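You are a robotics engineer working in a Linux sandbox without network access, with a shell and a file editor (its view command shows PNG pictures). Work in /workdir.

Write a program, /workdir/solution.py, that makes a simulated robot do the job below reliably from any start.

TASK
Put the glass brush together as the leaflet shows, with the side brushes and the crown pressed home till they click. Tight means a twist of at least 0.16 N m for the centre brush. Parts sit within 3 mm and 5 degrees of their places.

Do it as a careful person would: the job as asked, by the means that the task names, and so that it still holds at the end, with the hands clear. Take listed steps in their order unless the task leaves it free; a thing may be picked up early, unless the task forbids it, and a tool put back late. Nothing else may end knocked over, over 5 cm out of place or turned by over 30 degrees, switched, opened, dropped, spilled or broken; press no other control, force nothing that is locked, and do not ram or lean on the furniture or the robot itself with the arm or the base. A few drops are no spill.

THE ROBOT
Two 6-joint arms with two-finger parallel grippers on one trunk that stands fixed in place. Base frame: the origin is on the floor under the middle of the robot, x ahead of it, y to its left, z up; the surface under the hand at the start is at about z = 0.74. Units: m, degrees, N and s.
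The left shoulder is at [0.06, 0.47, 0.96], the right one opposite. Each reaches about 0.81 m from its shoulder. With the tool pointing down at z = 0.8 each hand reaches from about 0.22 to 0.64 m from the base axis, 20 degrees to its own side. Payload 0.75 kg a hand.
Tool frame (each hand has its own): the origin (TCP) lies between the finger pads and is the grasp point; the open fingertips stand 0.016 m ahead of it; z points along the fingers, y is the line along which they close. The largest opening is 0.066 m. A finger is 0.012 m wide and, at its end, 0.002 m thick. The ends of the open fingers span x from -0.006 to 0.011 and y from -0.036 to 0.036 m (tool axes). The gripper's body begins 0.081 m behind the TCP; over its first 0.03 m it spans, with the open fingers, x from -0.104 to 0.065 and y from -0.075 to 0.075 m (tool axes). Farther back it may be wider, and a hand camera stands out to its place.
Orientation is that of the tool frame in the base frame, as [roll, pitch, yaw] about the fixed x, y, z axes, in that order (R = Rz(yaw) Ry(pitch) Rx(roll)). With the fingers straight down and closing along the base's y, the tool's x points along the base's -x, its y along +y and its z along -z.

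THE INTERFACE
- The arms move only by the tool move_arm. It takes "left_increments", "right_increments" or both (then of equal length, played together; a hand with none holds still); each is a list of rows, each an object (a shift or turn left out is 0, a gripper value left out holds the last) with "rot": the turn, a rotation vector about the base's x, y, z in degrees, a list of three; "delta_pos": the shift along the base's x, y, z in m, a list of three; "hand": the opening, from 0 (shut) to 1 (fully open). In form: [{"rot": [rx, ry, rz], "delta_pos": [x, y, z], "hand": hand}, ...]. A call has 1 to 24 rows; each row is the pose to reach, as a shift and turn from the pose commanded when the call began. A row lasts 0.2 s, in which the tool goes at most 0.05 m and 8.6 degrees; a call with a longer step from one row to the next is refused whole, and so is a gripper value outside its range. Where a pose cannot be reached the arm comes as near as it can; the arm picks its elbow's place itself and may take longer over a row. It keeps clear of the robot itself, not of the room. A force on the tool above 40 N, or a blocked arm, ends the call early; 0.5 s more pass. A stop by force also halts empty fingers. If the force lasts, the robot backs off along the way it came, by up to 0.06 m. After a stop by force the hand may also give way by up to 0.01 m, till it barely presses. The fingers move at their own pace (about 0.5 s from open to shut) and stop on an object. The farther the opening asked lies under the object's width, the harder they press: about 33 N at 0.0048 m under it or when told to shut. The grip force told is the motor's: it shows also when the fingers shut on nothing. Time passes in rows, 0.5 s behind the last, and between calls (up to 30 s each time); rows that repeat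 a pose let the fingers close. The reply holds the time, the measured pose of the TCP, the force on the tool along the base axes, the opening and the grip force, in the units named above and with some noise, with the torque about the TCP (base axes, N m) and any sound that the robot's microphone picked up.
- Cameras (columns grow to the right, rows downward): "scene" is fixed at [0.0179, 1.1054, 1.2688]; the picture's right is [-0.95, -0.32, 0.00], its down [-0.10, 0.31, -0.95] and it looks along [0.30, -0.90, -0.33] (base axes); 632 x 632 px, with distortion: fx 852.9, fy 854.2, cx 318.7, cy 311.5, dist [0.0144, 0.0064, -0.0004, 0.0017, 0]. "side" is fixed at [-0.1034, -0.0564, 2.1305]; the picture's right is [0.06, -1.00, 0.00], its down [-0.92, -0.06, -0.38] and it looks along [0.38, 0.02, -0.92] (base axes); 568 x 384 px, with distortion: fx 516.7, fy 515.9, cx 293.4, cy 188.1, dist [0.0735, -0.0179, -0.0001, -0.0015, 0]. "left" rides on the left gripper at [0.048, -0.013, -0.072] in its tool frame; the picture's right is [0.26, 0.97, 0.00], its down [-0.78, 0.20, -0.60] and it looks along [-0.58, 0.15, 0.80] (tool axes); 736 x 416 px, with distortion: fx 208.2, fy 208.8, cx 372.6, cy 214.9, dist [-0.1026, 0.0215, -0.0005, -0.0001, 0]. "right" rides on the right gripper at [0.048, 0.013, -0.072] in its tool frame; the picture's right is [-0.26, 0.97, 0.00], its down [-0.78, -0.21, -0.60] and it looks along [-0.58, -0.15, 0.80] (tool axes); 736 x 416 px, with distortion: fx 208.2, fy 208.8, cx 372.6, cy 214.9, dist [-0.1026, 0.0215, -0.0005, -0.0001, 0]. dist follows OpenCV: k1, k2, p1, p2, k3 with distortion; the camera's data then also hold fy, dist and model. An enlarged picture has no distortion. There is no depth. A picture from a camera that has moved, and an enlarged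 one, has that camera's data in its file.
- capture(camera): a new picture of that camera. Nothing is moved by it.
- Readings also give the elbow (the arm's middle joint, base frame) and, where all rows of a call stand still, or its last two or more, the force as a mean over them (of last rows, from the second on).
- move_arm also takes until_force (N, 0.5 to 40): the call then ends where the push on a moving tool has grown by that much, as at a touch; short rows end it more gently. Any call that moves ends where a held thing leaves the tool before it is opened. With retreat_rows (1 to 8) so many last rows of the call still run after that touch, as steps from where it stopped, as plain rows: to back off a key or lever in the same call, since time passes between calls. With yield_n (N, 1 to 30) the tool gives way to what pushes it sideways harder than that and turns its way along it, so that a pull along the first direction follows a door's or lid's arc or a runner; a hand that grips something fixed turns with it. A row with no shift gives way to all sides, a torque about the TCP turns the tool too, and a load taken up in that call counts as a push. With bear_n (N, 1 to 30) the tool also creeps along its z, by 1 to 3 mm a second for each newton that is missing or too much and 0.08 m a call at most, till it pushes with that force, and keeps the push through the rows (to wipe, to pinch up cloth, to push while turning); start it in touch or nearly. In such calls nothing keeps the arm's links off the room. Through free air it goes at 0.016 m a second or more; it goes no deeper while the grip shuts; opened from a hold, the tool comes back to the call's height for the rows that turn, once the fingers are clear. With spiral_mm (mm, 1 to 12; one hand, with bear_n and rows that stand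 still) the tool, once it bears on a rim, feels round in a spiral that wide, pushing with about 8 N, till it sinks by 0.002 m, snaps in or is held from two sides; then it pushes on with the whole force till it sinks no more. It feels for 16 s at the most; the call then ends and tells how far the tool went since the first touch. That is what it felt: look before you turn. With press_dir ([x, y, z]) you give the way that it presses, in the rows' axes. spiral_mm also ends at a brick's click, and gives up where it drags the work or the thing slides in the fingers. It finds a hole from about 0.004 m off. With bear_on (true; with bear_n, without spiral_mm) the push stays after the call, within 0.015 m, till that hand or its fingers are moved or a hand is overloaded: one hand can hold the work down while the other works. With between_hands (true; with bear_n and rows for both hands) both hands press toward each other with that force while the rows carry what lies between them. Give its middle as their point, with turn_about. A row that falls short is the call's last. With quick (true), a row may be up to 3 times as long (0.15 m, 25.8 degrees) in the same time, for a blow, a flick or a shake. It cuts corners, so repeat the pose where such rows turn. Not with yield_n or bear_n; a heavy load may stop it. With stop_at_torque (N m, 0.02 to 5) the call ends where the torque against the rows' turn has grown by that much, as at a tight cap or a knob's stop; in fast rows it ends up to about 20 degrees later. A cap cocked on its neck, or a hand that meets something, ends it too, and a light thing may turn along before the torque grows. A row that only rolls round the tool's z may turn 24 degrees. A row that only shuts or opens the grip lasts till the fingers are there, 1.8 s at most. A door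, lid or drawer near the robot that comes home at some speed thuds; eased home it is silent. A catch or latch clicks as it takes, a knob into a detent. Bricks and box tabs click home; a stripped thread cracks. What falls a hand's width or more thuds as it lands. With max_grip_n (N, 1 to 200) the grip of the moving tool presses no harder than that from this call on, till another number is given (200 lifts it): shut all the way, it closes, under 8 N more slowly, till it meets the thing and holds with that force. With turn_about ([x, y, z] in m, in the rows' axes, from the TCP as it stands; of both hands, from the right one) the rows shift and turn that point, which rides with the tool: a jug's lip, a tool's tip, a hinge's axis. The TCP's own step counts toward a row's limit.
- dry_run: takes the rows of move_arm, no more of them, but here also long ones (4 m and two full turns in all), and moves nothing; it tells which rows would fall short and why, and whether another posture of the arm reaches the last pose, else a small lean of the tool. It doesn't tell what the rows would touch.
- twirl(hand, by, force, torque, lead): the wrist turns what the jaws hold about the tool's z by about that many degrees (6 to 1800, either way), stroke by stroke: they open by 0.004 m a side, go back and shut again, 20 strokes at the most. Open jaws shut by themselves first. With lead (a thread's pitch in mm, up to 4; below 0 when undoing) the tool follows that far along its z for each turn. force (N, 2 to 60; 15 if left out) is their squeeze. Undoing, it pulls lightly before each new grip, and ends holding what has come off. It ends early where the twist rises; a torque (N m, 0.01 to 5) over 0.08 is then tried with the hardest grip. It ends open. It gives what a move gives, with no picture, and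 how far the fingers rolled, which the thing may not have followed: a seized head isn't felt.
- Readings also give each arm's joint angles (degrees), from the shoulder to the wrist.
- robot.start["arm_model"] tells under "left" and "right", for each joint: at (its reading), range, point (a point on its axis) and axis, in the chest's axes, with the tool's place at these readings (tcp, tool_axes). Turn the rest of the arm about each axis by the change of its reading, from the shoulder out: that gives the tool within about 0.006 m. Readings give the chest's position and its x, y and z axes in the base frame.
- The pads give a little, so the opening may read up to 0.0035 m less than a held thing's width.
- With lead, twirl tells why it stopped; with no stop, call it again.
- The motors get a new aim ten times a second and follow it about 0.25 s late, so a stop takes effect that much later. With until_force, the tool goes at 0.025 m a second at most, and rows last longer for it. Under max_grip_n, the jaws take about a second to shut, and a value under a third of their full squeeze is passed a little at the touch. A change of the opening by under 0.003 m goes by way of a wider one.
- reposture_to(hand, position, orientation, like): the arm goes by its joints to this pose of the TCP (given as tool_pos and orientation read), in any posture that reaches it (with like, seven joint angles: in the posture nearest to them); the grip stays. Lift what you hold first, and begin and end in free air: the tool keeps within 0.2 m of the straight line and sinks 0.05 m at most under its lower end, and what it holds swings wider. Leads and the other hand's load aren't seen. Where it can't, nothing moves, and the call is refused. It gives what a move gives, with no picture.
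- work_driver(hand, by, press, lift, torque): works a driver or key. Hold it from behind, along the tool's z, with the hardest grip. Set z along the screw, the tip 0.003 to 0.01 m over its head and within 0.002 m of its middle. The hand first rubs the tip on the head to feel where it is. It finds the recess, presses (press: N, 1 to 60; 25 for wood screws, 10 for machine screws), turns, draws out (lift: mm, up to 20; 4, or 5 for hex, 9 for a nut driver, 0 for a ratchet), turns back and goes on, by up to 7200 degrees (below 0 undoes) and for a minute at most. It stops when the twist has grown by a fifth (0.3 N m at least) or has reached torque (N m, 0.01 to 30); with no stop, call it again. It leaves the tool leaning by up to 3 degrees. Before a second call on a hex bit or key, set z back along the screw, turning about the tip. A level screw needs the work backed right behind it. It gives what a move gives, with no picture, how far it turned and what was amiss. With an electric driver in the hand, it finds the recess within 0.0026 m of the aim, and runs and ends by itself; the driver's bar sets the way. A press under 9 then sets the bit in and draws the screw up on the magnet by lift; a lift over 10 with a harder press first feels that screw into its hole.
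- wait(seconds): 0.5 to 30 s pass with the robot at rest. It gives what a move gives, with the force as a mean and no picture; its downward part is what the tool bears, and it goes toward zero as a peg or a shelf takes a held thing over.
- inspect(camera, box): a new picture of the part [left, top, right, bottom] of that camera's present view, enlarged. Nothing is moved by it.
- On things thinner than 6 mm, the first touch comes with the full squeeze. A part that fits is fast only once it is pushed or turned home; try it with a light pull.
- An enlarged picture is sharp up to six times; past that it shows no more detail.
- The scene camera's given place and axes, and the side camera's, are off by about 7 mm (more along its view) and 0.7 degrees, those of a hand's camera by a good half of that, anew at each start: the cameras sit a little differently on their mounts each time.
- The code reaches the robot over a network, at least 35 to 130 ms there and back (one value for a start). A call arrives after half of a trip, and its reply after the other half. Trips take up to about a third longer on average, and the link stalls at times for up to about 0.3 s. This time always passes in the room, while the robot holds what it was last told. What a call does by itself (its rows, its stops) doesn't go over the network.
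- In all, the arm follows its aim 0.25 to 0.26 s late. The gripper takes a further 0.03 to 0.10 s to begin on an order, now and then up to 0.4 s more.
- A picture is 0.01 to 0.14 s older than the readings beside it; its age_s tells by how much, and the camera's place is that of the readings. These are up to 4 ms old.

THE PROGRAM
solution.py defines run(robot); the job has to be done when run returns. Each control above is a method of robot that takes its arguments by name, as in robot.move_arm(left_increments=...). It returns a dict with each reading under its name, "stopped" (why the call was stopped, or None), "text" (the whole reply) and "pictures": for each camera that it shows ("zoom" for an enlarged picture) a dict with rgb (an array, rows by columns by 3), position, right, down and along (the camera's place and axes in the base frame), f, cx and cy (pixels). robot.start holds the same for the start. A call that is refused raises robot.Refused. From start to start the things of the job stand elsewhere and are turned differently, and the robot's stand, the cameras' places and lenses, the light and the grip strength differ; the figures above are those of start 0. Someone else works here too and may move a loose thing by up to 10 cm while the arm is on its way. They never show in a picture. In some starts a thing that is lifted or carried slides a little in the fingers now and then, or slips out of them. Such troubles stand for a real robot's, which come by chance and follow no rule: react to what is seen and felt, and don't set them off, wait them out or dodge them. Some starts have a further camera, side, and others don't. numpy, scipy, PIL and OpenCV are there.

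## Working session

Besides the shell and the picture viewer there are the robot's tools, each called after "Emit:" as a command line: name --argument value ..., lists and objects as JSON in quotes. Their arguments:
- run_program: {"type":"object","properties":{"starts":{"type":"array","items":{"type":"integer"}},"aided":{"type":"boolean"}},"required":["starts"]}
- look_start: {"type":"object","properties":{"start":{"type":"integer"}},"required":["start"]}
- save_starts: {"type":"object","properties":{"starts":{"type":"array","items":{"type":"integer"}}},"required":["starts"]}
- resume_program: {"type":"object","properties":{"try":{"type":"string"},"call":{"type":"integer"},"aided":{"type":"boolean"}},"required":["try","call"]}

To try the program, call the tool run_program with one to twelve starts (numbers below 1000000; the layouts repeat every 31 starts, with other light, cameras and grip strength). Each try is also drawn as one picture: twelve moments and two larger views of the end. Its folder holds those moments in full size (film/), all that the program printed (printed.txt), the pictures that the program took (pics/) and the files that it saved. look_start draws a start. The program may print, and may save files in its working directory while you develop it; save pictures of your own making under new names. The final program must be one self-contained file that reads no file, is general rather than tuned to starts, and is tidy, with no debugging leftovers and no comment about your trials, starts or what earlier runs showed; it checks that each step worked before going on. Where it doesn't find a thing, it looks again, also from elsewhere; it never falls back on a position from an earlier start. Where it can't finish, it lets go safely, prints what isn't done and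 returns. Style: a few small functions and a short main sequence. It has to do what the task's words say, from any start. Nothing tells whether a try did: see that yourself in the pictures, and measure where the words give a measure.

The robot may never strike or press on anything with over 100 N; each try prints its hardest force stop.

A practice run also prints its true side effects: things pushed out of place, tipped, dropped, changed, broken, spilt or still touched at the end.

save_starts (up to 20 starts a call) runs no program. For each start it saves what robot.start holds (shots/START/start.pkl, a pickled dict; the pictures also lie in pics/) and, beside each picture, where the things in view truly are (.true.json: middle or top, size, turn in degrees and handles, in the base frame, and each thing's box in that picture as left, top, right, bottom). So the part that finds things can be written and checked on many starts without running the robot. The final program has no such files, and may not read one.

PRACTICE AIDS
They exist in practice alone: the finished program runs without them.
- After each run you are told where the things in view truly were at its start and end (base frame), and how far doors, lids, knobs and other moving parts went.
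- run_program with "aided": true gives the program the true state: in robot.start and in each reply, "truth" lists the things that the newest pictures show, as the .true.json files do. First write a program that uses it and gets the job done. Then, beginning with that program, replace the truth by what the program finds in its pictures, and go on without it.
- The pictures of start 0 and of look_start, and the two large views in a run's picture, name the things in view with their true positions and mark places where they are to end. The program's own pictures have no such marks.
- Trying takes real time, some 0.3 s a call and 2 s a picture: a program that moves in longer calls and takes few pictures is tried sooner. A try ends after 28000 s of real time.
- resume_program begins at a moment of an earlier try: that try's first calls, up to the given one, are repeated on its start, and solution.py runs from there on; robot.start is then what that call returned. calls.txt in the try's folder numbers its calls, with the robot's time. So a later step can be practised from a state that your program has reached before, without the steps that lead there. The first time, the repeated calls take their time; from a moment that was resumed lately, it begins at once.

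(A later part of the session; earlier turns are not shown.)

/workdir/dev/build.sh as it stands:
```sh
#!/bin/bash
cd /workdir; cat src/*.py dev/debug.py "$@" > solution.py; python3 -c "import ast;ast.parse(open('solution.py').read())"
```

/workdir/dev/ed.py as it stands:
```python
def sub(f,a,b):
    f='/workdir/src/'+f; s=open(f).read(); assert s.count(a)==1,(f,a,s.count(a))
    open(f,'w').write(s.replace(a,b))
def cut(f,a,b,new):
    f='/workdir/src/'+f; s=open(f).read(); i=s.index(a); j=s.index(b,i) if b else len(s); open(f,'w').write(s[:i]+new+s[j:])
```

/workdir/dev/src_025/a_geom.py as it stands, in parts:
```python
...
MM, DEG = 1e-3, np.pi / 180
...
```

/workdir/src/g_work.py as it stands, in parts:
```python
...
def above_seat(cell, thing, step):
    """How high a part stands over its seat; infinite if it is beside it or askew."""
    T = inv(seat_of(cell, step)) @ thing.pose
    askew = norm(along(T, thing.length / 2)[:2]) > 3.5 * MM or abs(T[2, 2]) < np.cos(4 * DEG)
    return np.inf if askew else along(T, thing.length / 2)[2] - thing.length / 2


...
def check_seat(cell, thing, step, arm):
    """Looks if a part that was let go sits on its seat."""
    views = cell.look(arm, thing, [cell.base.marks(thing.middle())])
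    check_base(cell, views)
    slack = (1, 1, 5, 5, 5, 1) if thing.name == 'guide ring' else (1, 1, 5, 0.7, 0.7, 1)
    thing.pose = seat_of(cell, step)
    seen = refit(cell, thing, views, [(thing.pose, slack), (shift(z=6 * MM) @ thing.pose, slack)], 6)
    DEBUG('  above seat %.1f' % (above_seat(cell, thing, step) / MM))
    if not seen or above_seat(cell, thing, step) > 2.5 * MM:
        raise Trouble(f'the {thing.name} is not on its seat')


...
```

```bash
cd /workdir && cat src/a_geom.py src/c_arm.py src/d_cell.py
```

```text
"""Put the glass brush together: centre brush, crown, red and blue side brushes, guide ring.

The arms first calibrate themselves on the brush base. Every part is then found by fitting its
outline to the hand cameras' pictures, taken and carried along a collision-free path, measured
in the hand, set in its place and checked there.
"""
import contextlib
import itertools
import re
from collections import namedtuple

import cv2
import numpy as np
from scipy.optimize import least_squares
from scipy.spatial.distance import cdist
from scipy.spatial.transform import Rotation

MM, DEG = 1e-3, np.pi / 180
TABLE = 0.74
UP = np.array([0.0, 0.0, 1.0])
inv, norm = np.linalg.inv, np.linalg.norm
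random = np.random.default_rng(0)


class Trouble(Exception):
    """A step did not work out."""


# ---------------------------------------------------------------- geometry

def unit(v):
    return np.asarray(v, float) / (norm(v, axis=-1, keepdims=True) + 1e-12)


def pose(rotation=np.eye(3), position=(0, 0, 0)):
    T = np.eye(4)
    T[:3, :3], T[:3, 3] = rotation, position
    return T


def shift(x=0.0, y=0.0, z=0.0):
    return pose(position=(x, y, z))


def turn(axis, angle):
    """Rotations about 'x', 'y' or 'z' by an angle or by an array of angles."""
    i, j = {'x': (1, 2), 'y': (2, 0), 'z': (0, 1)}[axis]
    T = np.zeros(np.shape(angle) + (4, 4)) + np.eye(4)
    T[..., i, i] = T[..., j, j] = np.cos(angle)
    T[..., j, i] = np.sin(angle)
    T[..., i, j] = -np.sin(angle)
    return T


def twist(x):
    return pose(Rotation.from_rotvec(x[3:]).as_matrix(), x[:3])


def untwist(T):
    return np.r_[T[:3, 3], Rotation.from_matrix(T[:3, :3]).as_rotvec()]


def apply(T, points):
    moved = np.atleast_2d(points) @ np.swapaxes(T[..., :3, :3], -1, -2) + T[..., None, :3, 3]
    return moved[..., 0, :] if np.ndim(points) == 1 else moved


def along(T, z):
    """The point at height z on the axis of a pose."""
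    return T[..., :3, 3] + z * T[..., :3, 2]


def levelled(T):
    """The nearest pose that stands flat on the table."""
    return shift(*T[:2, 3], TABLE) @ turn('z', np.arctan2(T[1, 0], T[0, 0]))


def nearest(poses, T):
    return poses[norm(poses - T, axis=(1, 2)).argmin()]


# ---------------------------------------------------------------- the parts' shapes

def solid(colour, z0, z1, r0, r1=None, xy=(0, 0), bore=0, rough=0.1):
    """A cone or tube along z, given in mm; rough is how ragged its outline is."""
    return colour, np.array([*xy, z0, z1, r0, r0 if r1 is None else r1, bore, rough]) * MM


def side_brush(colour):
    return [solid(colour, 0, 1.5, 4.3, 5.8), solid(colour, 1.5, 16, 5.8), solid(colour, 16, 21, 11.3),
            solid(colour, 21, 26, 11.3, 6), solid(colour, 26, 120, 6), solid(colour, 33, 110, 22.5, rough=0.7),
            solid(colour, 120, 138, 9), solid(colour, 138, 153, 4.5), solid(colour, 153, 158, 4.5, 2)]


SOCKETS = [(58 * np.cos(a), 58 * np.sin(a)) for a in np.arange(4) * np.pi / 2]
SOCKET_COLOURS = ['red', 'blue', 'red', 'blue']
SHAPES = {
    'base': [solid('black', 10.5, 19.2, 85), solid('black', 19.2, 22.6, 85, 75)]
    + [solid(colour, 22.6, 40, 13, xy=xy) for colour, xy in zip(SOCKET_COLOURS, SOCKETS)],
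    'centre brush': [solid('grey', 0, 20, 12), solid('grey', 20, 140, 8), solid('green', 37, 128.5, 26.4, rough=0.7),
                     solid('grey', 140, 162, 14.5, rough=0.5), solid('grey', 162, 174, 4.8)],
    'crown': [solid('yellow', 0, 14, 15), solid('yellow', 14, 19.5, 15, 13),
              solid('yellow', 19.5, 31.5, 12, 19, rough=0.7), solid('yellow', 31.5, 37, 19, 8, rough=0.7)],
    'red brush': side_brush('red'),
    'blue brush': side_brush('blue'),
    'guide ring': [solid('orange', 0, 12, 63, bore=53)]
    + [solid('orange', 0, 12, 10.2, xy=xy, bore=5) for xy in SOCKETS],
}

# The leaflet's order: the part, its seat on the base, how far above it the part engages, and if it clicks.
Step = namedtuple('Step', 'name seat entry clicks')
SCREWED_HOME, PITCH = 30.3 * MM, 1.5 * MM
TIGHT_PEAK, TIGHT_MEAN = 0.37, 0.27  # N m as read: the twist that is asked, the wrist's friction and a margin
STEPS = [Step('centre brush', np.array([0, 0, 35]) * MM, 11 * MM, False),
         Step('crown', np.array([0, 0, 192.3]) * MM, 12 * MM, True),
         *[Step(f'{SOCKET_COLOURS[k]} brush', np.array([*SOCKETS[k], 24]) * MM, 16 * MM, True) for k in (0, 2, 1, 3)],
         Step('guide ring', np.array([0, 0, 162]) * MM, 20 * MM, False)]


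# ---------------------------------------------------------------- the arms

UPPER_ARM, FOREARM, HAND = np.array([0.06, 0.3]), 0.3, 0.1997
LIMITS = np.array([[-120, -85, 24, -160, 14, -165], [120, 64, 160, 160, 118, 165]]) * DEG
SHOULDER = np.array([0, 1, 0, 0, 0, 0])
OPEN = 66 * MM


def chain(q):
    """The shoulder's, the elbow's and the tool's frames at joint angles q, from the shoulder."""
    shoulder = turn('z', q[..., 0]) @ turn('y', q[..., 1])
    elbow = shoulder @ shift(UPPER_ARM[0], 0, UPPER_ARM[1]) @ turn('y', q[..., 2])
    wrist = elbow @ shift(z=FOREARM) @ turn('z', q[..., 3]) @ turn('y', q[..., 4]) @ turn('z', q[..., 5])
    return shoulder, elbow, wrist @ shift(z=HAND)


def joints(T):
    """The joint angles for tool poses given from the shoulder, with elbow up and wrist bent forward."""
    x, y, z = np.moveaxis(along(T, -HAND), -1, 0)
    upper, crank = norm(UPPER_ARM), np.arctan2(*UPPER_ARM)
    bend = np.arccos(np.clip((x * x + y * y + z * z - upper ** 2 - FOREARM ** 2) / (2 * upper * FOREARM), -1, 1))
    lift = np.arctan2(np.hypot(x, y), z) - np.arctan2(FOREARM * np.sin(bend), upper + FOREARM * np.cos(bend))
    R = turn('y', -lift - bend) @ turn('z', -np.arctan2(y, x)) @ T
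    return np.stack([np.arctan2(y, x), lift - crank, bend + crank, np.arctan2(R[..., 1, 2], R[..., 0, 2]),
                     np.arccos(np.clip(R[..., 2, 2], -1, 1)), np.arctan2(R[..., 2, 1], -R[..., 2, 0])], -1)


def leeway(q):
    """How far the joints are from their nearest limit."""
    return np.minimum(q - LIMITS[0], LIMITS[1] - q).min(-1)


def lead(q, lean):
    """How far the command must lead the joints against their friction and their sag."""
    reach = norm(along(chain(q)[2], -0.12)[:2])
    friction = np.array([0.12, 2.1 * reach, 0.25, 0.08, 0.08, 0.08])
    return (lean * friction - np.array([0, 3.25 * reach, 0.55, 0, 0, 0])) * DEG


def spaced(a, b):
    """Joint angles from a (left out) to b, so close together that one row can take each step."""
    b = a + (b - a + np.pi) % (2 * np.pi) - np.pi
    step = untwist(inv(chain(a)[2]) @ chain(b)[2])
    stops = np.linspace(a, b, 2 + int(max(norm(step[:3]) / 0.045, norm(step[3:]) / (8.2 * DEG))))
    return [b] if len(stops) == 2 else [q for pair in zip(stops, stops[1:]) for q in spaced(*pair)]


def finger_balls(gap):
    """Balls (x, y, z, radius) that cover the two fingers, in the tool's frame."""
    balls = []
    for side, z in itertools.product((-1, 1), (14.5, 8, 1, -7, -16, -26, -37, -49, -63)):
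        k = min((16 - z) / 63, 1)
        r = 1.3 + 9 * k
        y = side * (gap / MM / 2 + 5 * k + r)
        balls += [(x, y, z, r) for x in np.linspace(r - 4 - 26 * k, 8 + 19 * k - r, 3)]
    return np.array(balls) * MM


def finger_pieces(balls):
    """The fingers' balls, which come first, in groups that span one piece of a finger each."""
    return [finger[k:k + 6] for finger in np.split(balls[:54], 2) for k in range(0, 24, 3)]


PALM_BALLS = np.array([(x, y, -88, 17) for x in (-13, 13) for y in range(-60, 61, 20)]
                      + [(58, -8, -81, 19), (58, 8, -81, 19), (35, 0, -90, 16), (-48, 0, -112, 25), (-88, 0, -117, 32),
                         (0, -22, -120, 30), (0, 22, -120, 30), (0, 0, -160, 38), (0, 0, -200, 40)]) * MM


class Arm:
    """One arm: its calibrated kinematics, its state and its plain motions."""

    def __init__(self, robot, side, reading):
        self.robot, self.side, self.reading = robot, side, reading
        chest = shift(*np.round(robot.start['chest position'], 3))
        self.shoulder = chest @ shift(0.06, 0.47 if side == 'left' else -0.47)
        self.camera = View(robot.start['pictures'][side])
        self.told_eye = inv(self.told_tool) @ self.camera.told
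        self.adjust(np.zeros(18))
        self.gap, self.clicked = OPEN, False
        self.camera.hide(finger_pieces(np.column_stack(self.balls(self.q))))
        self.held = self.grasp = self.width = self.mounts = None
        self.aim = self.still()

    def adjust(self, errors):
        """Takes on the errors of the joints' zeros, of the arm's mount and of the camera's mount."""
        self.zeros = errors[:6]
        self.mount, self.eye = self.shoulder @ twist(errors[6:12]), self.told_eye @ twist(errors[12:])

    def read(self, name):
        return np.array(self.reading[f'{self.side}_{name}'])

    @property
    def told_tool(self):
        return pose(Rotation.from_euler('xyz', self.read('orientation') * DEG).as_matrix(), self.read('tool_pos'))

    @property
    def q(self):
        return joints(inv(self.shoulder) @ self.told_tool)

    def tool(self, q=None):
        return self.mount @ chain((self.q if q is None else q) + self.zeros)[2]

    def solve(self, T):
        return joints(inv(self.mount) @ T) - self.zeros

    def camera_pose(self, told):
        return self.tool(joints(inv(self.shoulder) @ told @ inv(self.told_eye))) @ self.eye

    def balls(self, q, gap=None, load=None):
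        """Balls that cover the arm, its hand and a load: their middles at joint angles q, and radii."""
        shoulder, elbow, tool = (self.mount @ T for T in chain(q + self.zeros))
        groups = [(tool, finger_balls(self.gap if gap is None else gap)), (tool, PALM_BALLS),
                  (elbow, np.array([(0, 0, z, 0.04) for z in np.linspace(0, 0.25, 6)])),
                  (shoulder, np.array([(0, 0, z, 0.05) for z in np.linspace(0.2, 0.3, 3)]))]
        groups += [(tool, load)] * (load is not None)
        return np.concatenate([apply(T, b[:, :3]) for T, b in groups], -2), np.concatenate([b[:, 3] for _, b in groups])

    def still(self):
        """The command that holds the arm where it stands."""
        return self.q + lead(self.q, 0)

    def play(self, aims, stops):
        """One call of the robot, with a row for each of these commanded joint angles."""
        start = chain(self.aim)[2]
        rows = [dict(delta_pos=(T - start)[:3, 3].tolist(), rot=(untwist(T @ inv(start))[3:] / DEG).tolist(),
                     hand=self.gap / OPEN) for T in chain(np.array(aims))[2]]
        self.reading.update(self.robot.move_arm(**{f'{self.side}_increments': rows}, **stops))
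        self.aim = self.still() if self.reading['stopped'] else aims[-1]
        TRACE(self, 'move_arm', dict(rows=rows, **stops))
        self.clicked |= bool(re.search('heard:.*(snap|click)', self.reading['text']))
        if self.held:
            self.held.pose = self.tool() @ self.grasp

    def command(self, aims, rest=0, **stops):
        """Plays commanded joint angles in as many calls as it takes; tells why it stopped."""
        dense = [self.aim]
        for aim in aims:
            dense += spaced(dense[-1], aim)
        dense = dense[1:] + dense[-1:] * rest
        for k in range(0, len(dense), 24):
            self.play(dense[k:k + 24], stops)
            if self.reading['stopped']:
                return self.reading['stopped']

    def drive(self, path, learn=0.7, bear=False, **stops):
        """Takes the joints along a path, leading each against its friction; tells if an asked stop came.

        With bear the shoulder also leans on the tool with a few newtons, and keeps doing so.
        """
        aims, lean = [], bear * SHOULDER
        for last, q in zip([self.q, *path], path):
            lean = np.clip(lean + (q - last) / (0.08 * DEG), -1, 1)
            aims.append(q + lead(q, lean + bear * SHOULDER))
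        stopped = self.command(aims + aims[-1:] * 2 + [aims[-1] if bear else path[-1] + lead(path[-1], 0)], **stops)
        if stopped and not stops:
            raise Trouble(f'the {self.side} arm was stopped: {stopped}')
        if not stopped:
            self.aim = self.aim + learn * (abs(lean) > 0.9) * np.clip(self.q - path[-1], -DEG, DEG)
        return stopped

    def glide(self, goal, tries=1, pace=12 * MM, learn=0.7):
        """Takes the tool straight to a pose and corrects it there."""
        for k in range(tries):
            start = self.tool()
            way = untwist(inv(start) @ goal)
            size = max(norm(way[:3]), 0.15 * norm(way[3:]))
            if k and size < 1 * MM:
                break
            steps = np.linspace(0, 1, 2 + int(size / pace))[1:]
            self.drive(self.solve(np.array([start @ twist(s * way) for s in steps])), learn)

    def twisting(self):
        """How hard the wrist turns the tool clockwise."""
        return -self.read('moment') @ self.tool()[:3, 2]

    def holds(self):
        return self.read('width') > max(0.5 * self.width, 4 * MM)

    def ease(self):
        """Stops pressing on whatever the tool touches."""
        self.command([self.still()], rest=1)

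    def grip(self, gap):
        """Sets the fingers' opening and returns the opening that they came to."""
        self.gap = min(gap, OPEN)
        self.command([self.aim], rest=2)
        return float(self.read('width'))


# ---------------------------------------------------------------- the room, paths and looks

LEAN = 30 * DEG
LOW, HIGH = TABLE + 0.015, TABLE + 0.2


class Thing:
    def __init__(self, name, place, shape=None):
        self.name, self.shape, self.pose = name, shape or SHAPES[name], place
        self.length = max(size[3] for _, size in self.shape)
        self.radius = max(norm(size[:2]) + size[4:6].max() for _, size in self.shape)

    def joined(self, part, seat):
        """This thing with a part on it at a seat (x, y, z)."""
        offset = np.r_[seat, seat[2], 0, 0, 0, 0]
        return Thing(self.name, self.pose, self.shape + [(colour, size + offset) for colour, size in part.shape])

    def middle(self):
        return along(self.pose, self.length / 2)

    def balls(self):
        """Small balls on the thing's skin, in its own frame."""
        rings = [(x, y, z, max(r0, r1)) for _, (x, y, z0, z1, r0, r1, _, _) in self.shape
                 for z in np.linspace(z0, z1, 2 + int((z1 - z0) / 0.03))]
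        return np.array([(x + r * np.cos(a), y + r * np.sin(a), z, 0) for x, y, z, r in rings
                         for a in np.linspace(0, 2 * np.pi, 2 + int(r / 0.003), endpoint=False)])

    def marks(self, near=None):
        """A few points of the thing's skin in the room, if wished only those near a point."""
        points = apply(self.pose, self.balls()[:, :3])
        if near is not None:
            points = points[norm(points - near, axis=1) < 0.12]
        return points[np.linspace(0, len(points) - 1, 12).astype(int)]

    def distance(self, points, place=None, colour=None):
        """How far points lie from the thing (roughly, where they are far from it)."""
        local, half = apply(inv(self.pose if place is None else place), points), self.length / 2
        far = np.maximum(norm(local[..., :2], axis=-1) - self.radius, abs(local[..., 2] - half) - half)
        near = far < 0.08
        sizes = np.array([size for own, size in self.shape if colour in (None, own)])
        p, (x, y, z0, z1, r0, r1, bore, _) = local[near][:, None], sizes.T
        r = np.hypot(p[..., 0] - x, p[..., 1] - y)
        radial = np.maximum(r - np.maximum(r0, r1), np.where(bore > 0, bore - r, -1))
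        axial = np.maximum(z0 - p[..., 2], p[..., 2] - z1)
        inside = np.minimum(np.maximum(radial, axial), 0)
        far[near] = (np.hypot(np.maximum(radial, 0), np.maximum(axial, 0)) + inside).min(-1)
        return far


def bounds(points):
    middle = (points.min(0) + points.max(0)) / 2
    return middle, norm(points - middle, axis=1).max()


def between(a, b, step=5 * DEG):
    """Evenly spaced joint angles from a (left out) to b."""
    d = abs(b - a)
    return np.linspace(a, b, 2 + int(max(d[:3].sum() * 1.2, norm(d)) / step))[1:]


def frames(forward, side):
    """Rotations whose z points forward and whose y lies towards the side."""
    x = unit(np.cross(side, forward))
    T = np.zeros(x.shape[:-1] + (4, 4)) + np.eye(4)
    T[..., :3, 0], T[..., :3, 1], T[..., :3, 2] = x, np.cross(unit(forward), x), unit(forward)
    return T


class Cell:
    """The two arms and all that is known of the things around them."""

    def __init__(self, robot):
        self.robot, self.reading = robot, dict(robot.start)
        self.arms = [Arm(robot, side, self.reading) for side in ('left', 'right')]
        self.parts = [Thing(step.name, None) for step in STEPS]
        self.base, self.loose, self.floor = None, [], HIGH
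        self.leaflet, self.leaflet_width = shift(0.5, 0, TABLE), 2.0

    @property
    def things(self):
        return [self.base] * bool(self.base) + self.loose

    def beside(self, thing):
        return [other for other in self.things if other is not thing]

    def other(self, arm):
        return self.arms[arm is self.arms[0]]

    def load(self, arm):
        if arm.held:
            balls = arm.held.balls()
            return np.c_[apply(arm.grasp, balls[:, :3]), balls[:, 3]]

    def from_leaflet(self, points):
        back, across, up = np.moveaxis(apply(inv(self.leaflet), points), -1, 0)
        before = up * np.sin(LEAN) - back * np.cos(LEAN)
        return np.max([before, abs(across) - self.leaflet_width / 2, up - 0.27], axis=0)

    def room(self, points, floor):
        """How far points lie from the table, the side walls, the robot's stand and the leaflet."""
        x, y, z = np.moveaxis(points, -1, 0)
        stand = np.maximum(x - 0.2, z - 0.85)
        shoulders = np.maximum(np.hypot(x - 0.06, abs(y) - 0.47) - 0.09, z - 0.98)
        return np.min([z - floor, 0.66 - abs(y), stand, shoulders, self.from_leaflet(points)], axis=0)

    def clearance(self, arm, q, gap=None, load=None, ignore=None, floor=None):
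        """How near the arm and its load come to things and to the room, at each of these joint angles."""
        points, radii = arm.balls(q, gap, load)
        free = self.room(points, floor or self.floor)
        for thing in self.things:
            if thing not in (ignore, arm.held):
                free = np.minimum(free, thing.distance(points))
        return (free - radii).min(-1)

    def apart(self, arm, q, load=None):
        """How near the arm and its load come to the other arm as that stands now."""
        points, radii = arm.balls(q, None, load)
        theirs, sizes = self.other(arm).balls(self.other(arm).q)
        free = np.ones(points.shape[:-1])
        near = ((points > theirs.min(0) - 0.17) & (points < theirs.max(0) + 0.17)).all(-1)
        free[near] = (cdist(points[near], theirs) - sizes).min(-1, initial=1)
        return (free - radii).min(-1)

    def freedom(self, arm, q):
        load = self.load(arm)
        return np.minimum(self.clearance(arm, q, load=load), self.apart(arm, q, load) - 10 * MM)

    def path(self, arm, goal, margin=25 * MM):
        """A free way for the joints, straight or by way of postures in between."""
        start = arm.q
        ends = self.freedom(arm, np.array([start, goal])) - 2 * MM

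        def free(a, b):
            way = between(a, b, 3 * DEG)
            gone = [norm(way - end, axis=1) for end in (start, goal)]
            need = np.minimum(margin, np.minimum(ends[0] + 0.03 * gone[0], ends[1] + 0.03 * gone[1]))
            return all((self.freedom(arm, way[k]) > need[k]).all() for k in np.s_[2::4, :])

        if free(start, goal):
            return between(start, goal)
        mix = random.uniform(0, 1, (400, 1)).round() * 0.8 + random.uniform(0, 0.2, (400, 6))
        mix[::2] = random.uniform(0, 1, (200, 1))
        vias = start + mix * (goal - start) + random.normal(0, 1, (400, 6)) * random.uniform(0.05, 0.7, (400, 1))
        vias = vias[leeway(vias) > 0]
        vias = vias[self.freedom(arm, vias) > margin]
        trees = [[], []]
        for via in vias[np.argsort(norm(vias - start, axis=1) + norm(vias - goal, axis=1))][:120]:
            for k, end in enumerate((start, goal)):
                if free(end, via):
                    trees[k].append(via)
                    for link in trees[1 - k][::-1][:4]:
                        if free(via, link):
                            corners = [start] + [via, link][::1 - 2 * k] + [goal]
                            return np.vstack([between(a, b) for a, b in zip(corners, corners[1:])])
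        raise Trouble(f'no free way for the {arm.side} arm')

    def travel(self, arm, goal):
        way = np.vstack([arm.q, self.path(arm, goal)])
        slowness = np.clip(40 * MM / np.maximum(self.freedom(arm, way), 1 * MM), 1, 3).round().astype(int)
        steps = [np.linspace(a, b, 1 + max(m, n))[1:] for a, b, m, n in zip(way, way[1:], slowness, slowness[1:])]
        arm.drive(np.vstack(steps))

    def staging(self, arm, T):
        """The freest pose near a tool pose from which a straight way leads to it."""
        offsets = np.r_[[0 * UP], unit(random.normal(0, 1, (60, 3)) + UP) * random.uniform(0.02, 0.07, (60, 1))]
        q = arm.solve(np.array([[shift(*s * offset) @ T for offset in offsets] for s in (0.15, 0.35, 0.65, 1)]))
        free = self.freedom(arm, q)
        usable = (leeway(q) > min(3 * DEG, leeway(q[0, 0]))).all(0) & (free > free[0, 0] - 1 * MM).all(0)
        merit = np.minimum(free[-1], 35 * MM) - 0.05 * norm(offsets, axis=1)
        return shift(*offsets[np.argmax(np.where(usable, merit, -1))]) @ T

    def approach(self, arm, T):
        self.travel(arm, arm.solve(self.staging(arm, T)))
        arm.glide(T)

    def park(self, arm):
        goal = np.array([np.sign(arm.shoulder[1, 3]) * -15, -25, 105, 0, 85, 0]) * DEG
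        if norm(arm.q - goal) > 5 * DEG:
            self.withdraw(arm)
            self.travel(arm, goal)

    def withdraw(self, arm):
        if self.freedom(arm, arm.q) < 25 * MM:
            arm.glide(self.staging(arm, arm.tool()))

    def viewpoints(self, arm, target, distance, count=3000):
        """Free postures in which the hand's camera looks past the fingers at a point."""
        forward = unit(random.normal(0, 1, (count, 3)) - 0.6 * UP)
        T = frames(forward, random.normal(0, 1, (count, 3))) @ turn('y', 5 * DEG)
        T[:, :3, 3] = target - forward * random.uniform(*distance, (count, 1)) - T[:, :3, :3] @ arm.eye[:3, 3]
        q = arm.solve(T)
        q = q[(leeway(q) > 3 * DEG) & (forward[:, 2] < 0)][:400]
        q = q[(self.freedom(arm, q) > 30 * MM) & (self.apart(arm, q) > 60 * MM)]
        if not len(q):
            raise Trouble(f'the {arm.side} hand finds no place to look from')
        return q

    def best_view(self, arm, thing, points, earlier):
        """The posture that shows most of some points at a thing, from another side than the earlier views."""
        middle, radius = bounds(points)
        q = self.viewpoints(arm, middle, (0.13 + 0.8 * radius, 0.25 + 0.8 * radius), 8000)
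        eyes = arm.tool(q) @ arm.eye
        arm.camera.pose = np.eye(4)
        seen = arm.camera.project(apply(inv(eyes), points))[1]
        sight = points + np.linspace(0.08, 0.6, 8)[:, None, None, None] * (eyes[:, None, :3, 3] - points)
        for other in self.things:
            seen &= (other is thing) | (other.distance(sight).min(0) > 2 * MM)
        middles, radii = self.other(arm).balls(self.other(arm).q)
        seen &= (cdist(sight.reshape(-1, 3), middles[::2]) > 1.2 * radii[::2]).all(1).reshape(8, len(q), -1).all(0)
        rays = eyes[:, :3, 3] - middle
        alike = [abs(unit(rays) @ unit(view.pose[:3, 3] - middle)) for view in earlier]
        alike.append(abs(unit(rays) @ thing.pose[:3, 2]) * (1 if thing.length > thing.radius else 0.8))
        effort = 0.08 * norm(q - arm.q, axis=1) + 2 * norm(rays, axis=1)
        return q[np.argmax(2 * seen.mean(1) - np.max(alike, 0) ** 3 - effort)]

    def look(self, arm, thing, also=()):
        """Two enlarged pictures of a thing, and of further points, from different sides."""
        points, views = np.vstack([thing.marks(), *also]), []
        for _ in range(2):
            self.travel(arm, self.best_view(arm, thing, points, views))
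            views.append(self.snap(arm, points))
        return views

    def snap(self, arm, points=None):
        """A picture from the hand's camera, enlarged around some points if they are given."""
        if points is None:
            picture = self.robot.capture(camera=arm.side)['pictures'][arm.side]
        else:
            arm.camera.pose = arm.tool() @ arm.eye
            around = np.repeat(points, 30, 0) + 0.04 * unit(random.normal(0, 1, (30 * len(points), 3)))
            corners = arm.camera.pixels(around)
            low = np.clip(corners.min(0), 0, arm.camera.size - 60)
            high = np.clip(corners.max(0), low + 60, arm.camera.size)
            picture = self.robot.inspect(camera=arm.side, box=[int(v) for v in (*low, *high)])['pictures']['zoom']
        view = View(picture)
        view.arm, view.pose = arm, arm.camera_pose(view.told)
        ours, theirs = (np.column_stack(each.balls(each.q)) for each in (arm, self.other(arm)))
        view.hide(finger_pieces(ours) + finger_pieces(theirs) + list(theirs[54:, None]))
        return view
```

```bash
cd /workdir && cat src/e_survey.py src/f_route.py; cat dev/wrap.py dev/debug.py
```

```text
# ---------------------------------------------------------------- finding things

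def grid(xs, ys, zs):
    return np.stack(np.meshgrid(xs, ys, zs, indexing='ij'), -1)


def overview(cell, count):
    """Wide pictures that together show the whole table and the leaflet from several sides."""
    points = grid(np.linspace(0.24, 0.72, 9), np.linspace(-0.6, 0.48, 19), [0.77, 0.88]).reshape(-1, 3)
    points = points[(points[:, 2] > 0.8) == (points[:, 0] > 0.62)]
    wanted, views = np.ones(len(points)), []
    for arm in cell.arms:
        for _ in range(count):
            targets = points[random.integers(len(points), size=12000)]
            q = cell.viewpoints(arm, targets, (0.3, 0.5), len(targets))
            eyes = arm.tool(q) @ arm.eye
            local = apply(inv(eyes), points)
            arm.camera.pose = np.eye(4)
            seen = arm.camera.project(local)[1] * np.clip(2.5 - 3.5 * norm(local, axis=-1), 0, 1)
            earlier = np.reshape([view.pose[:3, 3] for view in views], (-1, 3))
            apart = cdist(eyes[:, :3, 3], earlier).min(1, initial=0.16)
            best = np.argmax(seen @ wanted * (apart + 0.03) / (8 + norm(q - arm.q, axis=1)))
            cell.travel(arm, q[best])
            views.append(cell.snap(arm))
            wanted *= 1 - 0.6 * seen[best]
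        cell.park(arm)
    return views


def sightings(cell, arm, count):
    """The base as one hand's camera sees it from so many different postures."""
    visited, sights, weights = [], [], (2, 2, 2, 1.5, 1.5, 0.7)
    while len(sights) < count:
        if len(visited) > len(sights) + 5:
            raise Trouble('the base is not seen well enough')
        options = cell.viewpoints(arm, cell.base.middle(), (0.24, 0.42))
        novelty = cdist(options * weights, np.array(visited or [arm.q]) * weights).min(1) * bool(visited)
        effort = 0.25 * norm(options - arm.q, axis=1) + 99 * (arm.tool(options)[:, 2, 2] > -0.5)
        visited.append(options[np.argmax(novelty - effort)])
        cell.travel(arm, visited[-1])
        view = cell.snap(arm, apply(cell.base.pose, grid([-0.07, 0.07], [-0.07, 0.07], [0.02]).reshape(-1, 3)))
        arm.told_eye = inv(arm.told_tool) @ view.told
        fit = find_base(view)
        if fit:
            sights.append((arm, view.told, inv(view.pose) @ fit.pose))
    cell.park(arm)
    return sights


def calibrate(cell):
    """Finds the base, and fits both arms' errors and the base's place to many looks at it."""
    for arm in cell.arms:
        cell.park(arm)
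    for count in (1, 4):
        fits = list(filter(None, map(find_base, overview(cell, count))))
        if fits:
            break
    else:
        raise Trouble('the base is not found')
    rough = levelled(max(fits, key=lambda fit: fit.merit).pose)
    cell.base = Thing('base', rough)
    sights = [sight for k, count in ((0, 8), (1, 9), (0, 1)) for sight in sightings(cell, cell.arms[k], count)]
    sizes = np.tile(np.repeat([1 * DEG, 3 * DEG, 5 * MM, 0.4 * DEG, 4 * MM, 0.4 * DEG], 3), 2)
    noise = np.array([0.4 * MM, 0.4 * MM, 0.6 * MM, 0.1 * DEG, 0.1 * DEG, 0.1 * DEG])

    def misfit(x):
        for arm, errors in zip(cell.arms, np.split(x[:36] * sizes, 2)):
            arm.adjust(errors)
        cell.base.pose = rough @ shift(*x[36:38] * MM) @ turn('z', x[38] * DEG)
        gaps = [inv(arm.camera_pose(told) @ seen) @ cell.base.pose for arm, told, seen in sights]
        return np.r_[np.ravel([untwist(T @ turn('z', np.pi * (T[0, 0] < 0))) / noise for T in gaps]), x[:36]]

    x = least_squares(misfit, least_squares(misfit, np.zeros(39)).x, loss='soft_l1', f_scale=2).x
    left = abs(misfit(x)[:-36]).reshape(-1, 6)
    DEBUG('calib', np.sqrt((left ** 2).mean(0)), 'max', left.max(0), 'last', left[-1, :2], 'x', abs(x[:36]).max().round(1))
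    if np.median(left) > 1.5 or left[:, :2].max() > 8 or abs(x[:36]).max() > 5:
        misfit(np.zeros(39))
        raise Trouble('the looks at the base do not agree')


def find_leaflet(views):
    """The foot of the leaning plane on which the pictures' prints agree best."""
    greys = [np.log(view.image.mean(2) + 20) for view in views]
    prints = [np.clip(cv2.GaussianBlur(g, (0, 0), 1.5) - cv2.GaussianBlur(g, (0, 0), 5), -0.15, 0.15) for g in greys]
    sheet = grid([0], np.arange(-0.5, 0.4, 0.008), np.arange(0.02, 0.29, 0.008))[0]

    def match(x, yaw):
        place = shift(x, 0, TABLE) @ turn('z', yaw)
        pixels, shown = map(np.array, zip(*[view.project(apply(place @ turn('y', LEAN), sheet)) for view in views]))
        values = shown * [view.lookup(image, p) for view, image, p in zip(views, prints, pixels)]
        agree = (values.sum(0) ** 2 - (values ** 2).sum(0)) / (shown.sum(0) * (shown.sum(0) - 1) + 2)
        agree = np.convolve(agree.sum(1), np.hanning(54) ** 0.1, 'same')
        return agree.max(), place @ shift(y=sheet[agree.argmax(), 0, 1])

    return max((match(x, yaw) for x in np.arange(0.48, 0.8, 0.006) for yaw in np.arange(-20, 21, 2) * DEG),
               key=lambda found: found[0])[1]


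def colour_evidence(views, colour, points):
    """How well the pictures agree that points have a colour (1) instead of being empty (-1)."""
    votes, count = np.zeros(points.shape[:-1], np.float32), 2
    for view in views:
        pixels, shown = view.project(points)
        vote = np.where(view.mask(colour), 1, np.any([view.mask(other) for other in HUES], 0) - 1.0)
        votes, count = votes + shown * view.lookup(vote, pixels), count + shown
    return votes / count


def resting_poses(thing):
    """The ways in which a thing may stand, lie or lean on the table, with its middle over the origin."""
    yaws = turn('z', np.arange(0, 360, 10) * DEG)
    if thing.name == 'base':
        return shift(z=TABLE) @ yaws
    if thing.name == 'guide ring':
        return shift(z=TABLE + 7 * MM) @ yaws[:9]
    lying = [shift(z=TABLE + max(3 * MM + thing.radius, 6 * MM + np.sin(rise) * thing.length / 2)) @ yaws
             @ turn('x', np.pi / 2 - rise) @ shift(z=-thing.length / 2) for rise in (0, 20 * DEG, 42 * DEG)]
    if thing.name == 'crown':
        lying = [[shift(z=TABLE + 3 * MM + thing.length) @ turn('x', np.pi)], lying[0][::4]]
    return np.vstack([[shift(z=TABLE + 3 * MM)], *lying])


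def resting_guesses(thing, T):
    """Guesses, with their slack, for a thing that is not held and is roughly at a pose."""
    plumb, free = (6, 6, 3, 0.2, 0.2, 1), (6, 6, 6, 6, 6, 1)
    if thing.name == 'base':
        yaws = sorted(range(-72, 91, 18), key=abs)
        return [(levelled(T) @ turn('z', yaw * DEG), (5, 5, 0.5, 0.15, 0.15, 8)) for yaw in yaws]
    if thing.name == 'guide ring':
        return [(T @ turn('z', yaw * DEG), (6, 6, 6, 6, 6, 10)) for yaw in (0, 15, -15, 30, -30, 45)]
    if thing.name == 'crown':
        others = shift(*along(T, thing.length / 2)[:2]) @ resting_poses(thing)
        return [(each, plumb if each[2, 2] > 0.97 else free) for each in (others[0], T, *others[1:])]
    if T[2, 2] > 0.97:
        return [(shift(*along(T, thing.length / 2)[:2], T[2, 3]), plumb)]
    bristles = max((size for _, size in thing.shape), key=lambda size: size[4])
    return [(T, free), (T @ shift(z=bristles[2] + bristles[3]) @ turn('x', np.pi), free)]


def likely_poses(cell, views, thing):
    """Yields the poses in which a thing's colours are best met in the pictures, place by place."""
    step, low = 6 * MM, TABLE + 6 * MM
    space = grid(np.arange(0.15, 0.8, step), np.arange(-0.75, 0.6, step), np.arange(low, 0.92, step))
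    taken = np.min([cell.from_leaflet(space)] + [other.distance(space) for other in cell.beside(thing)], 0) < 5 * MM
    bulk = grid(*[np.arange(-0.078, 0.079, step)] * 2, np.arange(0.004, min(thing.length, 0.17), step)).reshape(-1, 3)
    poses, scores = resting_poses(thing), []
    for colour in {colour for colour, _ in thing.shape} & set(HUES):
        core = bulk[thing.distance(bulk, np.eye(4), colour) < -2 * MM]
        if len(core):
            evidence = np.where(taken, -0.3, colour_evidence(views, colour, space)).astype(np.float32)
            core = apply(poses, core[np.linspace(0, len(core) - 1, 60).astype(int)])
            cells = np.rint((core - (0, 0, low)) / step).astype(int).clip(-99, space.shape[2] - 1)
            scores.append([np.mean([np.roll(evidence[:, :, k], (-i, -j), (0, 1)) for i, j, k in each], 0)
                           for each in cells])
    scores = np.mean(scores, 0)
    while scores.max() > 0.05:
        k, i, j = np.unravel_index(scores.argmax(), scores.shape)
        yield shift(*space[i, j, 0, :2]) @ poses[k]
        scores[:, norm(space[:, :, 0, :2] - space[i, j, 0, :2], axis=-1) < 0.04] = -1


def find(cell, views, thing, least):
    """Seeks a thing where it was last and then wherever its colours are; tells if it was found."""
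    last, best = [] if thing.pose is None else [thing.pose], None
    twins = [other for other in cell.beside(thing) if other.name == thing.name]
    for guess in itertools.chain(last, itertools.islice(likely_poses(cell, views, thing), 4)):
        middle = along(guess, thing.length / 2)
        near = sorted(views, key=lambda view: norm(view.pose[:3, 3] - middle) + (not view.project(middle)[1]))
        fit = best_fit(near[:4], thing.shape, resting_guesses(thing, guess), cell.beside(thing), 10)
        DEBUG(' find', thing.name[:6], len(views), along(fit.pose, thing.length / 2) / MM, 'up%.2f s%.2f %.0f' % (fit.pose[2, 2], fit.score, fit.support))
        SHOWN(thing, near[:4], fit)
        taken = any(twin.distance(along(fit.pose, thing.length / 2)[None]) < 0 for twin in twins)
        if fit.score > (best.score + 0.1 if best else least) and fit.support > 30 and not taken:
            best = fit
        if best and best.score > 0.45:
            break
    if best:
        thing.pose = best.pose
    return bool(best)


def survey(cell):
    """Finds the leaflet, the base and all parts that are neither held nor mounted, in new pictures."""
    held = [arm.held for arm in cell.arms if arm.held]
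    missing = [part for part in cell.parts if part not in held]
    cell.floor, cell.loose, views = HIGH, list(held), []
    for least in (0.3, 0.24, 0.2):
        views += overview(cell, 4)
        KEEP(views)
        if cell.leaflet_width > 1:
            cell.leaflet, cell.leaflet_width = find_leaflet(views), 0.48
        if find(cell, views, cell.base, 0.3):
            for part in sorted(missing, key=lambda part: part.pose is None):
                if find(cell, views, part, least):
                    cell.loose.append(part)
                    missing.remove(part)
            if not missing:
                break
    cell.floor = LOW


# ---------------------------------------------------------------- grasps and routes

Grasp = namedtuple('Grasp', 'pose width cost mounts')
BACK = 35 * MM
DETOUR = 8  # the cost of putting a part down to take it anew


def grasps(height, width, depth, tilts, mounts=True, out=0, turns=(0,)):
    """Grasps at a height on a part's axis (mm), with the tool leaning away from that axis by the tilts."""
    return [Grasp(turn('z', a * DEG) @ shift(0, out * MM, height * MM) @ turn('y', tilt * DEG) @ turn('x', np.pi)
                  @ turn('z', flip) @ shift(-2 * MM, 0, -depth * MM), width * MM, abs(tilt) / 90 * mounts, mounts)
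            for tilt in tilts for flip in (0, np.pi) for a in turns]


TILTS = np.r_[0:50:5, 50:91:10]
SIDE_GRASPS = grasps(129, 18, 8, TILTS) + grasps(66, 45, 9, range(50, 131, 10), False)
GRASPS = {
    'centre brush': grasps(153, 29, 7, TILTS) + grasps(80, 53, 9, range(50, 131, 10), False),
    'crown': grasps(8, 30, 12, TILTS) + grasps(8, 30, 12, range(100, 161, 15), False),
    'red brush': SIDE_GRASPS,
    'blue brush': SIDE_GRASPS,
    'guide ring': grasps(6, 10, 12, range(-40, 41, 10), out=58, turns=(25, 35, 45, 55, 65)),
}


def spins(thing):
    """The turns about its axis that leave a part as it was."""
    return turn('z', np.arange(0, 360, 90 if thing.name == 'guide ring' else 6) * DEG)


def spread(thing, width):
    """How far the fingers open to pass round a part."""
    return min(width + (12 if thing.name == 'guide ring' else 18) * MM, OPEN)


def strain(cell, arm, thing, T, gap, rise):
    """How hard it is to work at these tool poses: to be there, back off and rise; infinite if impossible."""
    q = arm.solve(np.array([T, T @ shift(z=-BACK), shift(z=rise) @ T]))
    roll = abs(T[..., 2, 1])
    slack = np.where(roll < 0.72, leeway(q).min(0), -1)
    free, reached = np.full(slack.shape, -1.0), slack > 1 * DEG
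    if reached.any():
        free[reached] = cell.clearance(arm, q[:, reached], gap, ignore=thing, floor=TABLE - 4 * MM).min(0)
    return np.where(free > 0, 4 * DEG / abs(slack) + 2 * MM / abs(free) + 12 * roll * (roll > 0.3), np.inf)


def winding(arm, T):
    """A small cost for tool poses that twist the wrist far."""
    return 0.02 * abs(arm.solve(T)[:, [3, 5]]).sum(1)


def easiest(cell, arm, thing, place, grasp, rise):
    """The strain and the tool's pose for the best turn of a grasp about a part that is at a place."""
    T = place @ spins(thing) @ grasp.pose
    costs = strain(cell, arm, thing, T, spread(thing, grasp.width), rise)
    costs += 0.5 * (1 + T[:, 2, 2]) * (place[2, 2] < 0.9) + winding(arm, T)
    return costs.min(), T[costs.argmin()]


def mountings(cell, thing, seat):
    """The arms and grasps that can set a part on its seat, with their costs, the best first."""
    found = [(grasp.cost + easiest(cell, arm, thing, seat, grasp, 45 * MM)[0], arm, grasp)
             for arm in cell.arms for grasp in GRASPS[thing.name] if grasp.mounts]
    return sorted((each for each in found if each[0] < np.inf), key=lambda each: each[0])


def free_turns(thing, held_at, grasp):
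    """The tool poses of a grasp, in the part's frame, that keep clear of a hand that holds it already."""
    T = spins(thing)[::3] @ grasp.pose
    ours, theirs = (np.vstack([finger_balls(gap), PALM_BALLS]) for gap in (OPEN, spread(thing, grasp.width)))
    gaps = [cdist(apply(held_at, ours[:, :3]), apply(each, theirs[:, :3])) - theirs[:, 3] - ours[:, 3:] for each in T]
    return T[np.min(gaps, axis=(1, 2)) > 18 * MM]


def heir(ends, giver, thing, held_at):
    """The cost and the grasp with which the other hand best takes a part over, if it can."""
    return next(((cost + 0.7, grasp) for cost, arm, grasp in ends
                 if arm is not giver and len(free_turns(thing, held_at, grasp)) > 3), (DETOUR, None))


def plan(cell, thing, seat):
    """The best way to a seat (or just aside): its cost, and the arm, grasp and tool pose that take the part."""
    ends, routes = [] if seat is None else mountings(cell, thing, seat), [(np.inf, None, None, None)]
    for arm, grasp in itertools.product(cell.arms, GRASPS[thing.name]):
        cost, T = easiest(cell, arm, thing, thing.pose, grasp, 50 * MM)
        if cost < np.inf:
            direct = [onward for onward, who, how in ends if who is arm and how is grasp]
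            onward = min(direct, default=DETOUR) if grasp.mounts else heir(ends, arm, thing, grasp.pose)[0]
            routes.append((cost + onward, arm, grasp, T))
    return min(routes, key=lambda route: route[0])


def meeting(cell, giver, grasp):
    """The joint angles of both arms at which the other hand can take a held part by this grasp."""
    taker, thing, count = cell.other(giver), giver.held, 20000
    places = frames(unit(random.normal(0, 1, (count, 3)) + UP), random.normal(0, 1, (count, 3)))
    places[:, :3, 3] = random.uniform((0.25, -0.2, 0.88), (0.45, 0.2, 1.1), (count, 3))
    places = places[leeway(giver.solve(places @ inv(giver.grasp))) > 12 * DEG][:1500]
    giving, turns = giver.solve(places @ inv(giver.grasp)), free_turns(thing, inv(giver.grasp), grasp)
    taking = taker.solve(places[:, None] @ turns)
    slack = np.minimum(leeway(giving)[:, None], leeway(taking))
    merit = np.minimum(slack, 25 * DEG) + (0.2 * places[:, 2, 2] - 0.5 * places[:, 2, 3])[:, None]
    for i, j in zip(*np.unravel_index(np.argsort(-merit, axis=None)[:400], merit.shape)):
        (ours, sizes), (theirs, radii) = giver.balls(giving[i]), taker.balls(taking[i, j], spread(thing, grasp.width))
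        free = min(cell.clearance(giver, giving[i], load=cell.load(giver)),
                   cell.clearance(taker, taking[i, j], ignore=thing))
        if slack[i, j] > 10 * DEG and free > 50 * MM and (cdist(ours, theirs) - radii - sizes[:, None]).min() > 17 * MM:
            return giving[i], taking[i, j]
    raise Trouble(f'the hands cannot meet to pass the {thing.name}')
import builtins
LINES = []; BRIEF = []
def print(*a):
    s = ' '.join(str(x) for x in a); t = CALLS[-1]['t'] if CALLS else 0
    LINES.append('%4.0f c%d v%d %s' % (t, len(CALLS), len(LOG), s))
    if s.startswith(('Trouble', 'Not m', 'Traceback')): BRIEF.append('%.0f %s' % (t, s[-300:]))
_run, _mount, _survey = run, mount, survey
def checkpoint(cell, tag):
    STATES.append(dict(tag=tag, call=len(CALLS), t=cell.reading['t'], arms=[{k: v for k, v in a.__dict__.items() if k in ('zeros', 'mount', 'eye', 'told_eye', 'aim', 'gap')} for a in cell.arms],
        base=(cell.base.pose, cell.base.shape), loose=[(t.name, t.pose) for t in cell.loose], leaflet=cell.leaflet))
STATES = []
def mount(cell, step):
    checkpoint(cell, step.name); _mount(cell, step)
def run(robot):
    t0 = time.process_time()
    try: _run(robot)
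    except Exception: print(traceback.format_exc())
    open('lines.txt', 'w').write('\n'.join(LINES) + '\n'); SAVE(); pickle.dump(STATES, open('states.pkl', 'wb'))
    builtins.print('mounted', sum('is mounted' in l for l in LINES), 'cpu %.0f' % (time.process_time() - t0), '|', ' '.join(BRIEF).replace('Trouble-FAULT', 'F').replace('Trouble: ', '')[:900])


# ---- development helpers
import pickle, time, traceback
np.set_printoptions(precision=1, suppress=True, linewidth=170)
LOG = []
def DEBUG(*a):
    print(*a)
def SAVE():
    pickle.dump(LOG, open('log.pkl', 'wb'))
def truth_of(robot, name, reply=None):
    return [t for t in (reply or robot.start).get('truth', []) if t['name'] == name]
def keep(view, tag, **kw):
    LOG.append(dict(tag=tag, image=np.clip(view.image, 0, 255).astype(np.uint8), cover=cv2.imencode('.png', np.clip(view.cover * 1e4, 0, 65000).astype(np.uint16))[1], pose=view.pose, told=view.told, focal=view.focal, centre=view.centre, lens=view.lens, **kw))
CALLS = []
def TRACE(arm, control, options):
    r = arm.reading
    CALLS.append(dict(side=arm.side, control=control, options=options, t=r['t'], q=arm.q, aim=arm.aim.copy(), force=arm.read('force'), moment=arm.read('moment'),
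        width=arm.read('width'), grip=arm.read('gripper_force'), stopped=r['stopped'], text=r['text'], tool=arm.tool()))
def SAVE():
    pickle.dump(LOG, open('log.pkl', 'wb')); pickle.dump(CALLS, open('calls.pkl', 'wb'))
def extra(arm):
    import re
    return ' | '.join(l for l in arm.reading['text'].split('\n') if not re.match(r'\s*(left_|right_|chest|t:)', l) and l.strip() and 'joints allow' not in l)[:300]
def cached(cell, path):
    c = pickle.load(open(path, 'rb'))
    for arm, e, x in zip(cell.arms, np.split(c['err'], 2), c['eyes']):
        arm.told_eye = x; arm.adjust(e)
    return c
def truth_pose(t):
    T = pose(position=t['centre']) @ turn('z', t['yaw'] * DEG)
    return T
def SEEN(thing, views, fit):
    d = untwist(inv(thing.pose) @ fit.pose)
    print(' see', thing.name[:6], len(views), 'mid', (along(fit.pose, thing.length / 2) - thing.middle()) / MM, 'rot', d[3:] / DEG, 's%.2f n%d' % (fit.score, fit.count))
    for v in views:
        if not hasattr(v, 'kept'): v.kept = len(LOG); keep(v, thing.name, items=[], call=len(CALLS))
        LOG[v.kept]['items'].append((thing.name, fit.pose))
def STATE(arm, tag, goal=None):
    e = (arm.tool() - goal)[:3, 3] / MM if goal is not None else arm.tool()[:3, 3] / MM
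    print(' ', tag, 't%.0f' % arm.reading['t'], e, 'F', arm.read('force'), 'w%.1f' % (arm.read('width') / MM), extra(arm))
def KEEP(views):
    for v in views:
        if not hasattr(v, 'kept'): v.kept = len(LOG); keep(v, 'wide', items=[], call=len(CALLS))
def SEEN(thing, views, fit):
    d = untwist(inv(thing.pose) @ fit.pose)
    print(' see', thing.name[:6], len(views), 'mid', (along(fit.pose, thing.length / 2) - thing.middle()) / MM, 'rot', d[3:] / DEG, 's%.2f n%d' % (fit.score, fit.count))
    for v in views:
        if not hasattr(v, 'kept'): v.kept = len(LOG); keep(v, thing.name, items=[], call=len(CALLS))
        LOG[v.kept]['items'].append((thing.shape, fit.pose))
def extra(arm):
    import re
    return ' | '.join(l for l in arm.reading['text'].split('\n') if not re.match(r'\s*(left_|right_|chest|t:|stops so far)', l) and l.strip() and 'joints allow' not in l)[:200]
def keep(view, tag, **kw):
    LOG.append(dict(tag=tag, jpg=cv2.imencode('.jpg', np.clip(view.image, 0, 255).astype(np.uint8), [cv2.IMWRITE_JPEG_QUALITY, 97, cv2.IMWRITE_JPEG_SAMPLING_FACTOR, cv2.IMWRITE_JPEG_SAMPLING_FACTOR_444])[1], cover=cv2.imencode('.png', np.clip(view.cover * 1e4, 0, 65000).astype(np.uint16))[1], pose=view.pose, told=view.told, focal=view.focal, centre=view.centre, lens=view.lens, **kw))
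def SHOWN(thing, views, fit):
    for v in views:
        if not hasattr(v, 'kept'): v.kept = len(LOG); keep(v, thing.name, items=[], call=len(CALLS))
        LOG[v.kept]['items'].append((thing.shape, fit.pose))
```

```bash
cd /workdir && for f in runs/0{19,20,21,22,23,24,25}*/lines.txt; do echo $f $(grep "above seat" $f | awk '{print $NF}' | tr '\n' ' '); done; ls runs
```

```text
runs/019_start101/lines.txt 0.1 -0.1 0.8 0.4 0.1 0.4 0.2 0.0
runs/019_start11/lines.txt -0.3 0.0 0.9 0.6 0.7 0.3 0.1 0.2
runs/019_start15/lines.txt -0.2 0.1 1.0 0.4 0.1 -0.0 -0.3 -0.0
runs/019_start32/lines.txt 0.1 0.0 0.9 0.1 0.3 0.4 -0.2 0.1
runs/019_start33/lines.txt -0.5 -0.5 1.0 0.7 0.4 0.1 -0.0 0.1
runs/019_start38/lines.txt -0.2 0.1 0.8 0.6 0.3 0.2 0.1 0.2
runs/019_start4/lines.txt 0.2 -0.1 0.1 0.6 1.5 0.2 -0.0 -0.4
runs/019_start41/lines.txt -0.1 -0.2 0.8 0.4 0.2 0.3 0.1 0.0
runs/019_start43/lines.txt -0.2 0.1 0.8 0.6 0.3 0.2 0.2 0.1
runs/019_start68/lines.txt 0.1 0.0 0.9 0.2 0.2 0.1 0.2 0.3
runs/020_start0/lines.txt -0.3 -0.0 0.6 0.3 0.5 0.3 0.0 0.2
runs/020_start1/lines.txt -0.6 -0.0 0.6 0.3 0.3 0.6 0.1 0.1
runs/020_start2/lines.txt 0.0 0.0 0.5 0.6 0.3 0.5 -0.0 0.1
runs/020_start3/lines.txt -0.0 -0.1 1.4 0.5 0.6 0.1 0.1 -0.1
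runs/020_start5/lines.txt 0.0 0.3 1.1 0.6 0.6 0.2 0.1 0.2
runs/020_start9/lines.txt -0.3 0.0 0.7 0.6 0.3 0.2 -0.3 0.2
runs/021_start10/lines.txt -0.2 -0.3 0.7 0.5 0.5 0.2 0.3 0.1 0.1
runs/021_start13/lines.txt 0.1 -0.2 0.9 2.1 0.6
runs/021_start37/lines.txt -0.7 0.4 0.8 0.2 0.4 0.2 0.4 -0.2 0.1
runs/021_start7/lines.txt 0.0 0.1 0.6 0.7 0.7 0.6 0.4 0.1 -0.0 0.3
runs/022*/lines.txt
runs/023_start17/lines.txt -0.4 2.0 4.0 4.9 4.3 4.9 4.9 4.7
runs/023_start19/lines.txt -0.1 0.3 1.0 0.2
runs/023_start20/lines.txt -0.0 -0.4 1.2 0.4 0.5 0.1 0.4 -0.0
runs/024_start17/lines.txt
runs/025_start17/lines.txt
002_start0
003_start0
004_start0
004_start1
005_start0
005_start1
005_start2
006_start2
007_start0
008_start0
009_start0
010_start0
010_start3
010_start5
011_start3
011_start5
012_start0
013_start0
014_start0
015_start0
015_start1
015_start2
015_start3
015_start4
015_start5
015_start6
015_start7
016_start0
017_start0
017_start1
017_start2
017_start3
017_start6
017_start7
018_start0
018_start10
018_start11
018_start12
018_start13
018_start14
018_start3
018_start4
018_start5
018_start6
018_start8
018_start9
019_start101
019_start11
019_start15
019_start32
019_start33
019_start38
019_start4
019_start41
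019_start43
019_start68
020_start0
020_start1
020_start2
020_start3
020_start5
020_start9
021_start10
021_start13
021_start37
021_start7
022_start16
022_start17
022_start18
022_start19
022_start20
022_start21
023_start17
023_start19
023_start20
024_start17
025_start17
026_start17
027_start17
028_start17
029_start17
030_start19grep: runs/022*/lines.txt: No such file or directory
```

```bash
cd /workdir && dev/build.sh dev/wrap.py && cp -r src dev/src_031
```

```text
(no output)
```

```bash
cd /workdir && export PYTHONPATH=$PYTHONPATH:dev && python3 - <<'P'
from ed import *
sub('g_work.py', "if not seen or above_seat(cell, thing, step) > 2.5 * MM:", "if not seen or above_seat(cell, thing, step) > (1.5 if thing.name == 'centre brush' else 2.5) * MM:")
P
dev/build.sh dev/wrap.py && rm -rf dev/src_031 && cp -r src dev/src_031
```

```text
(no output)
```

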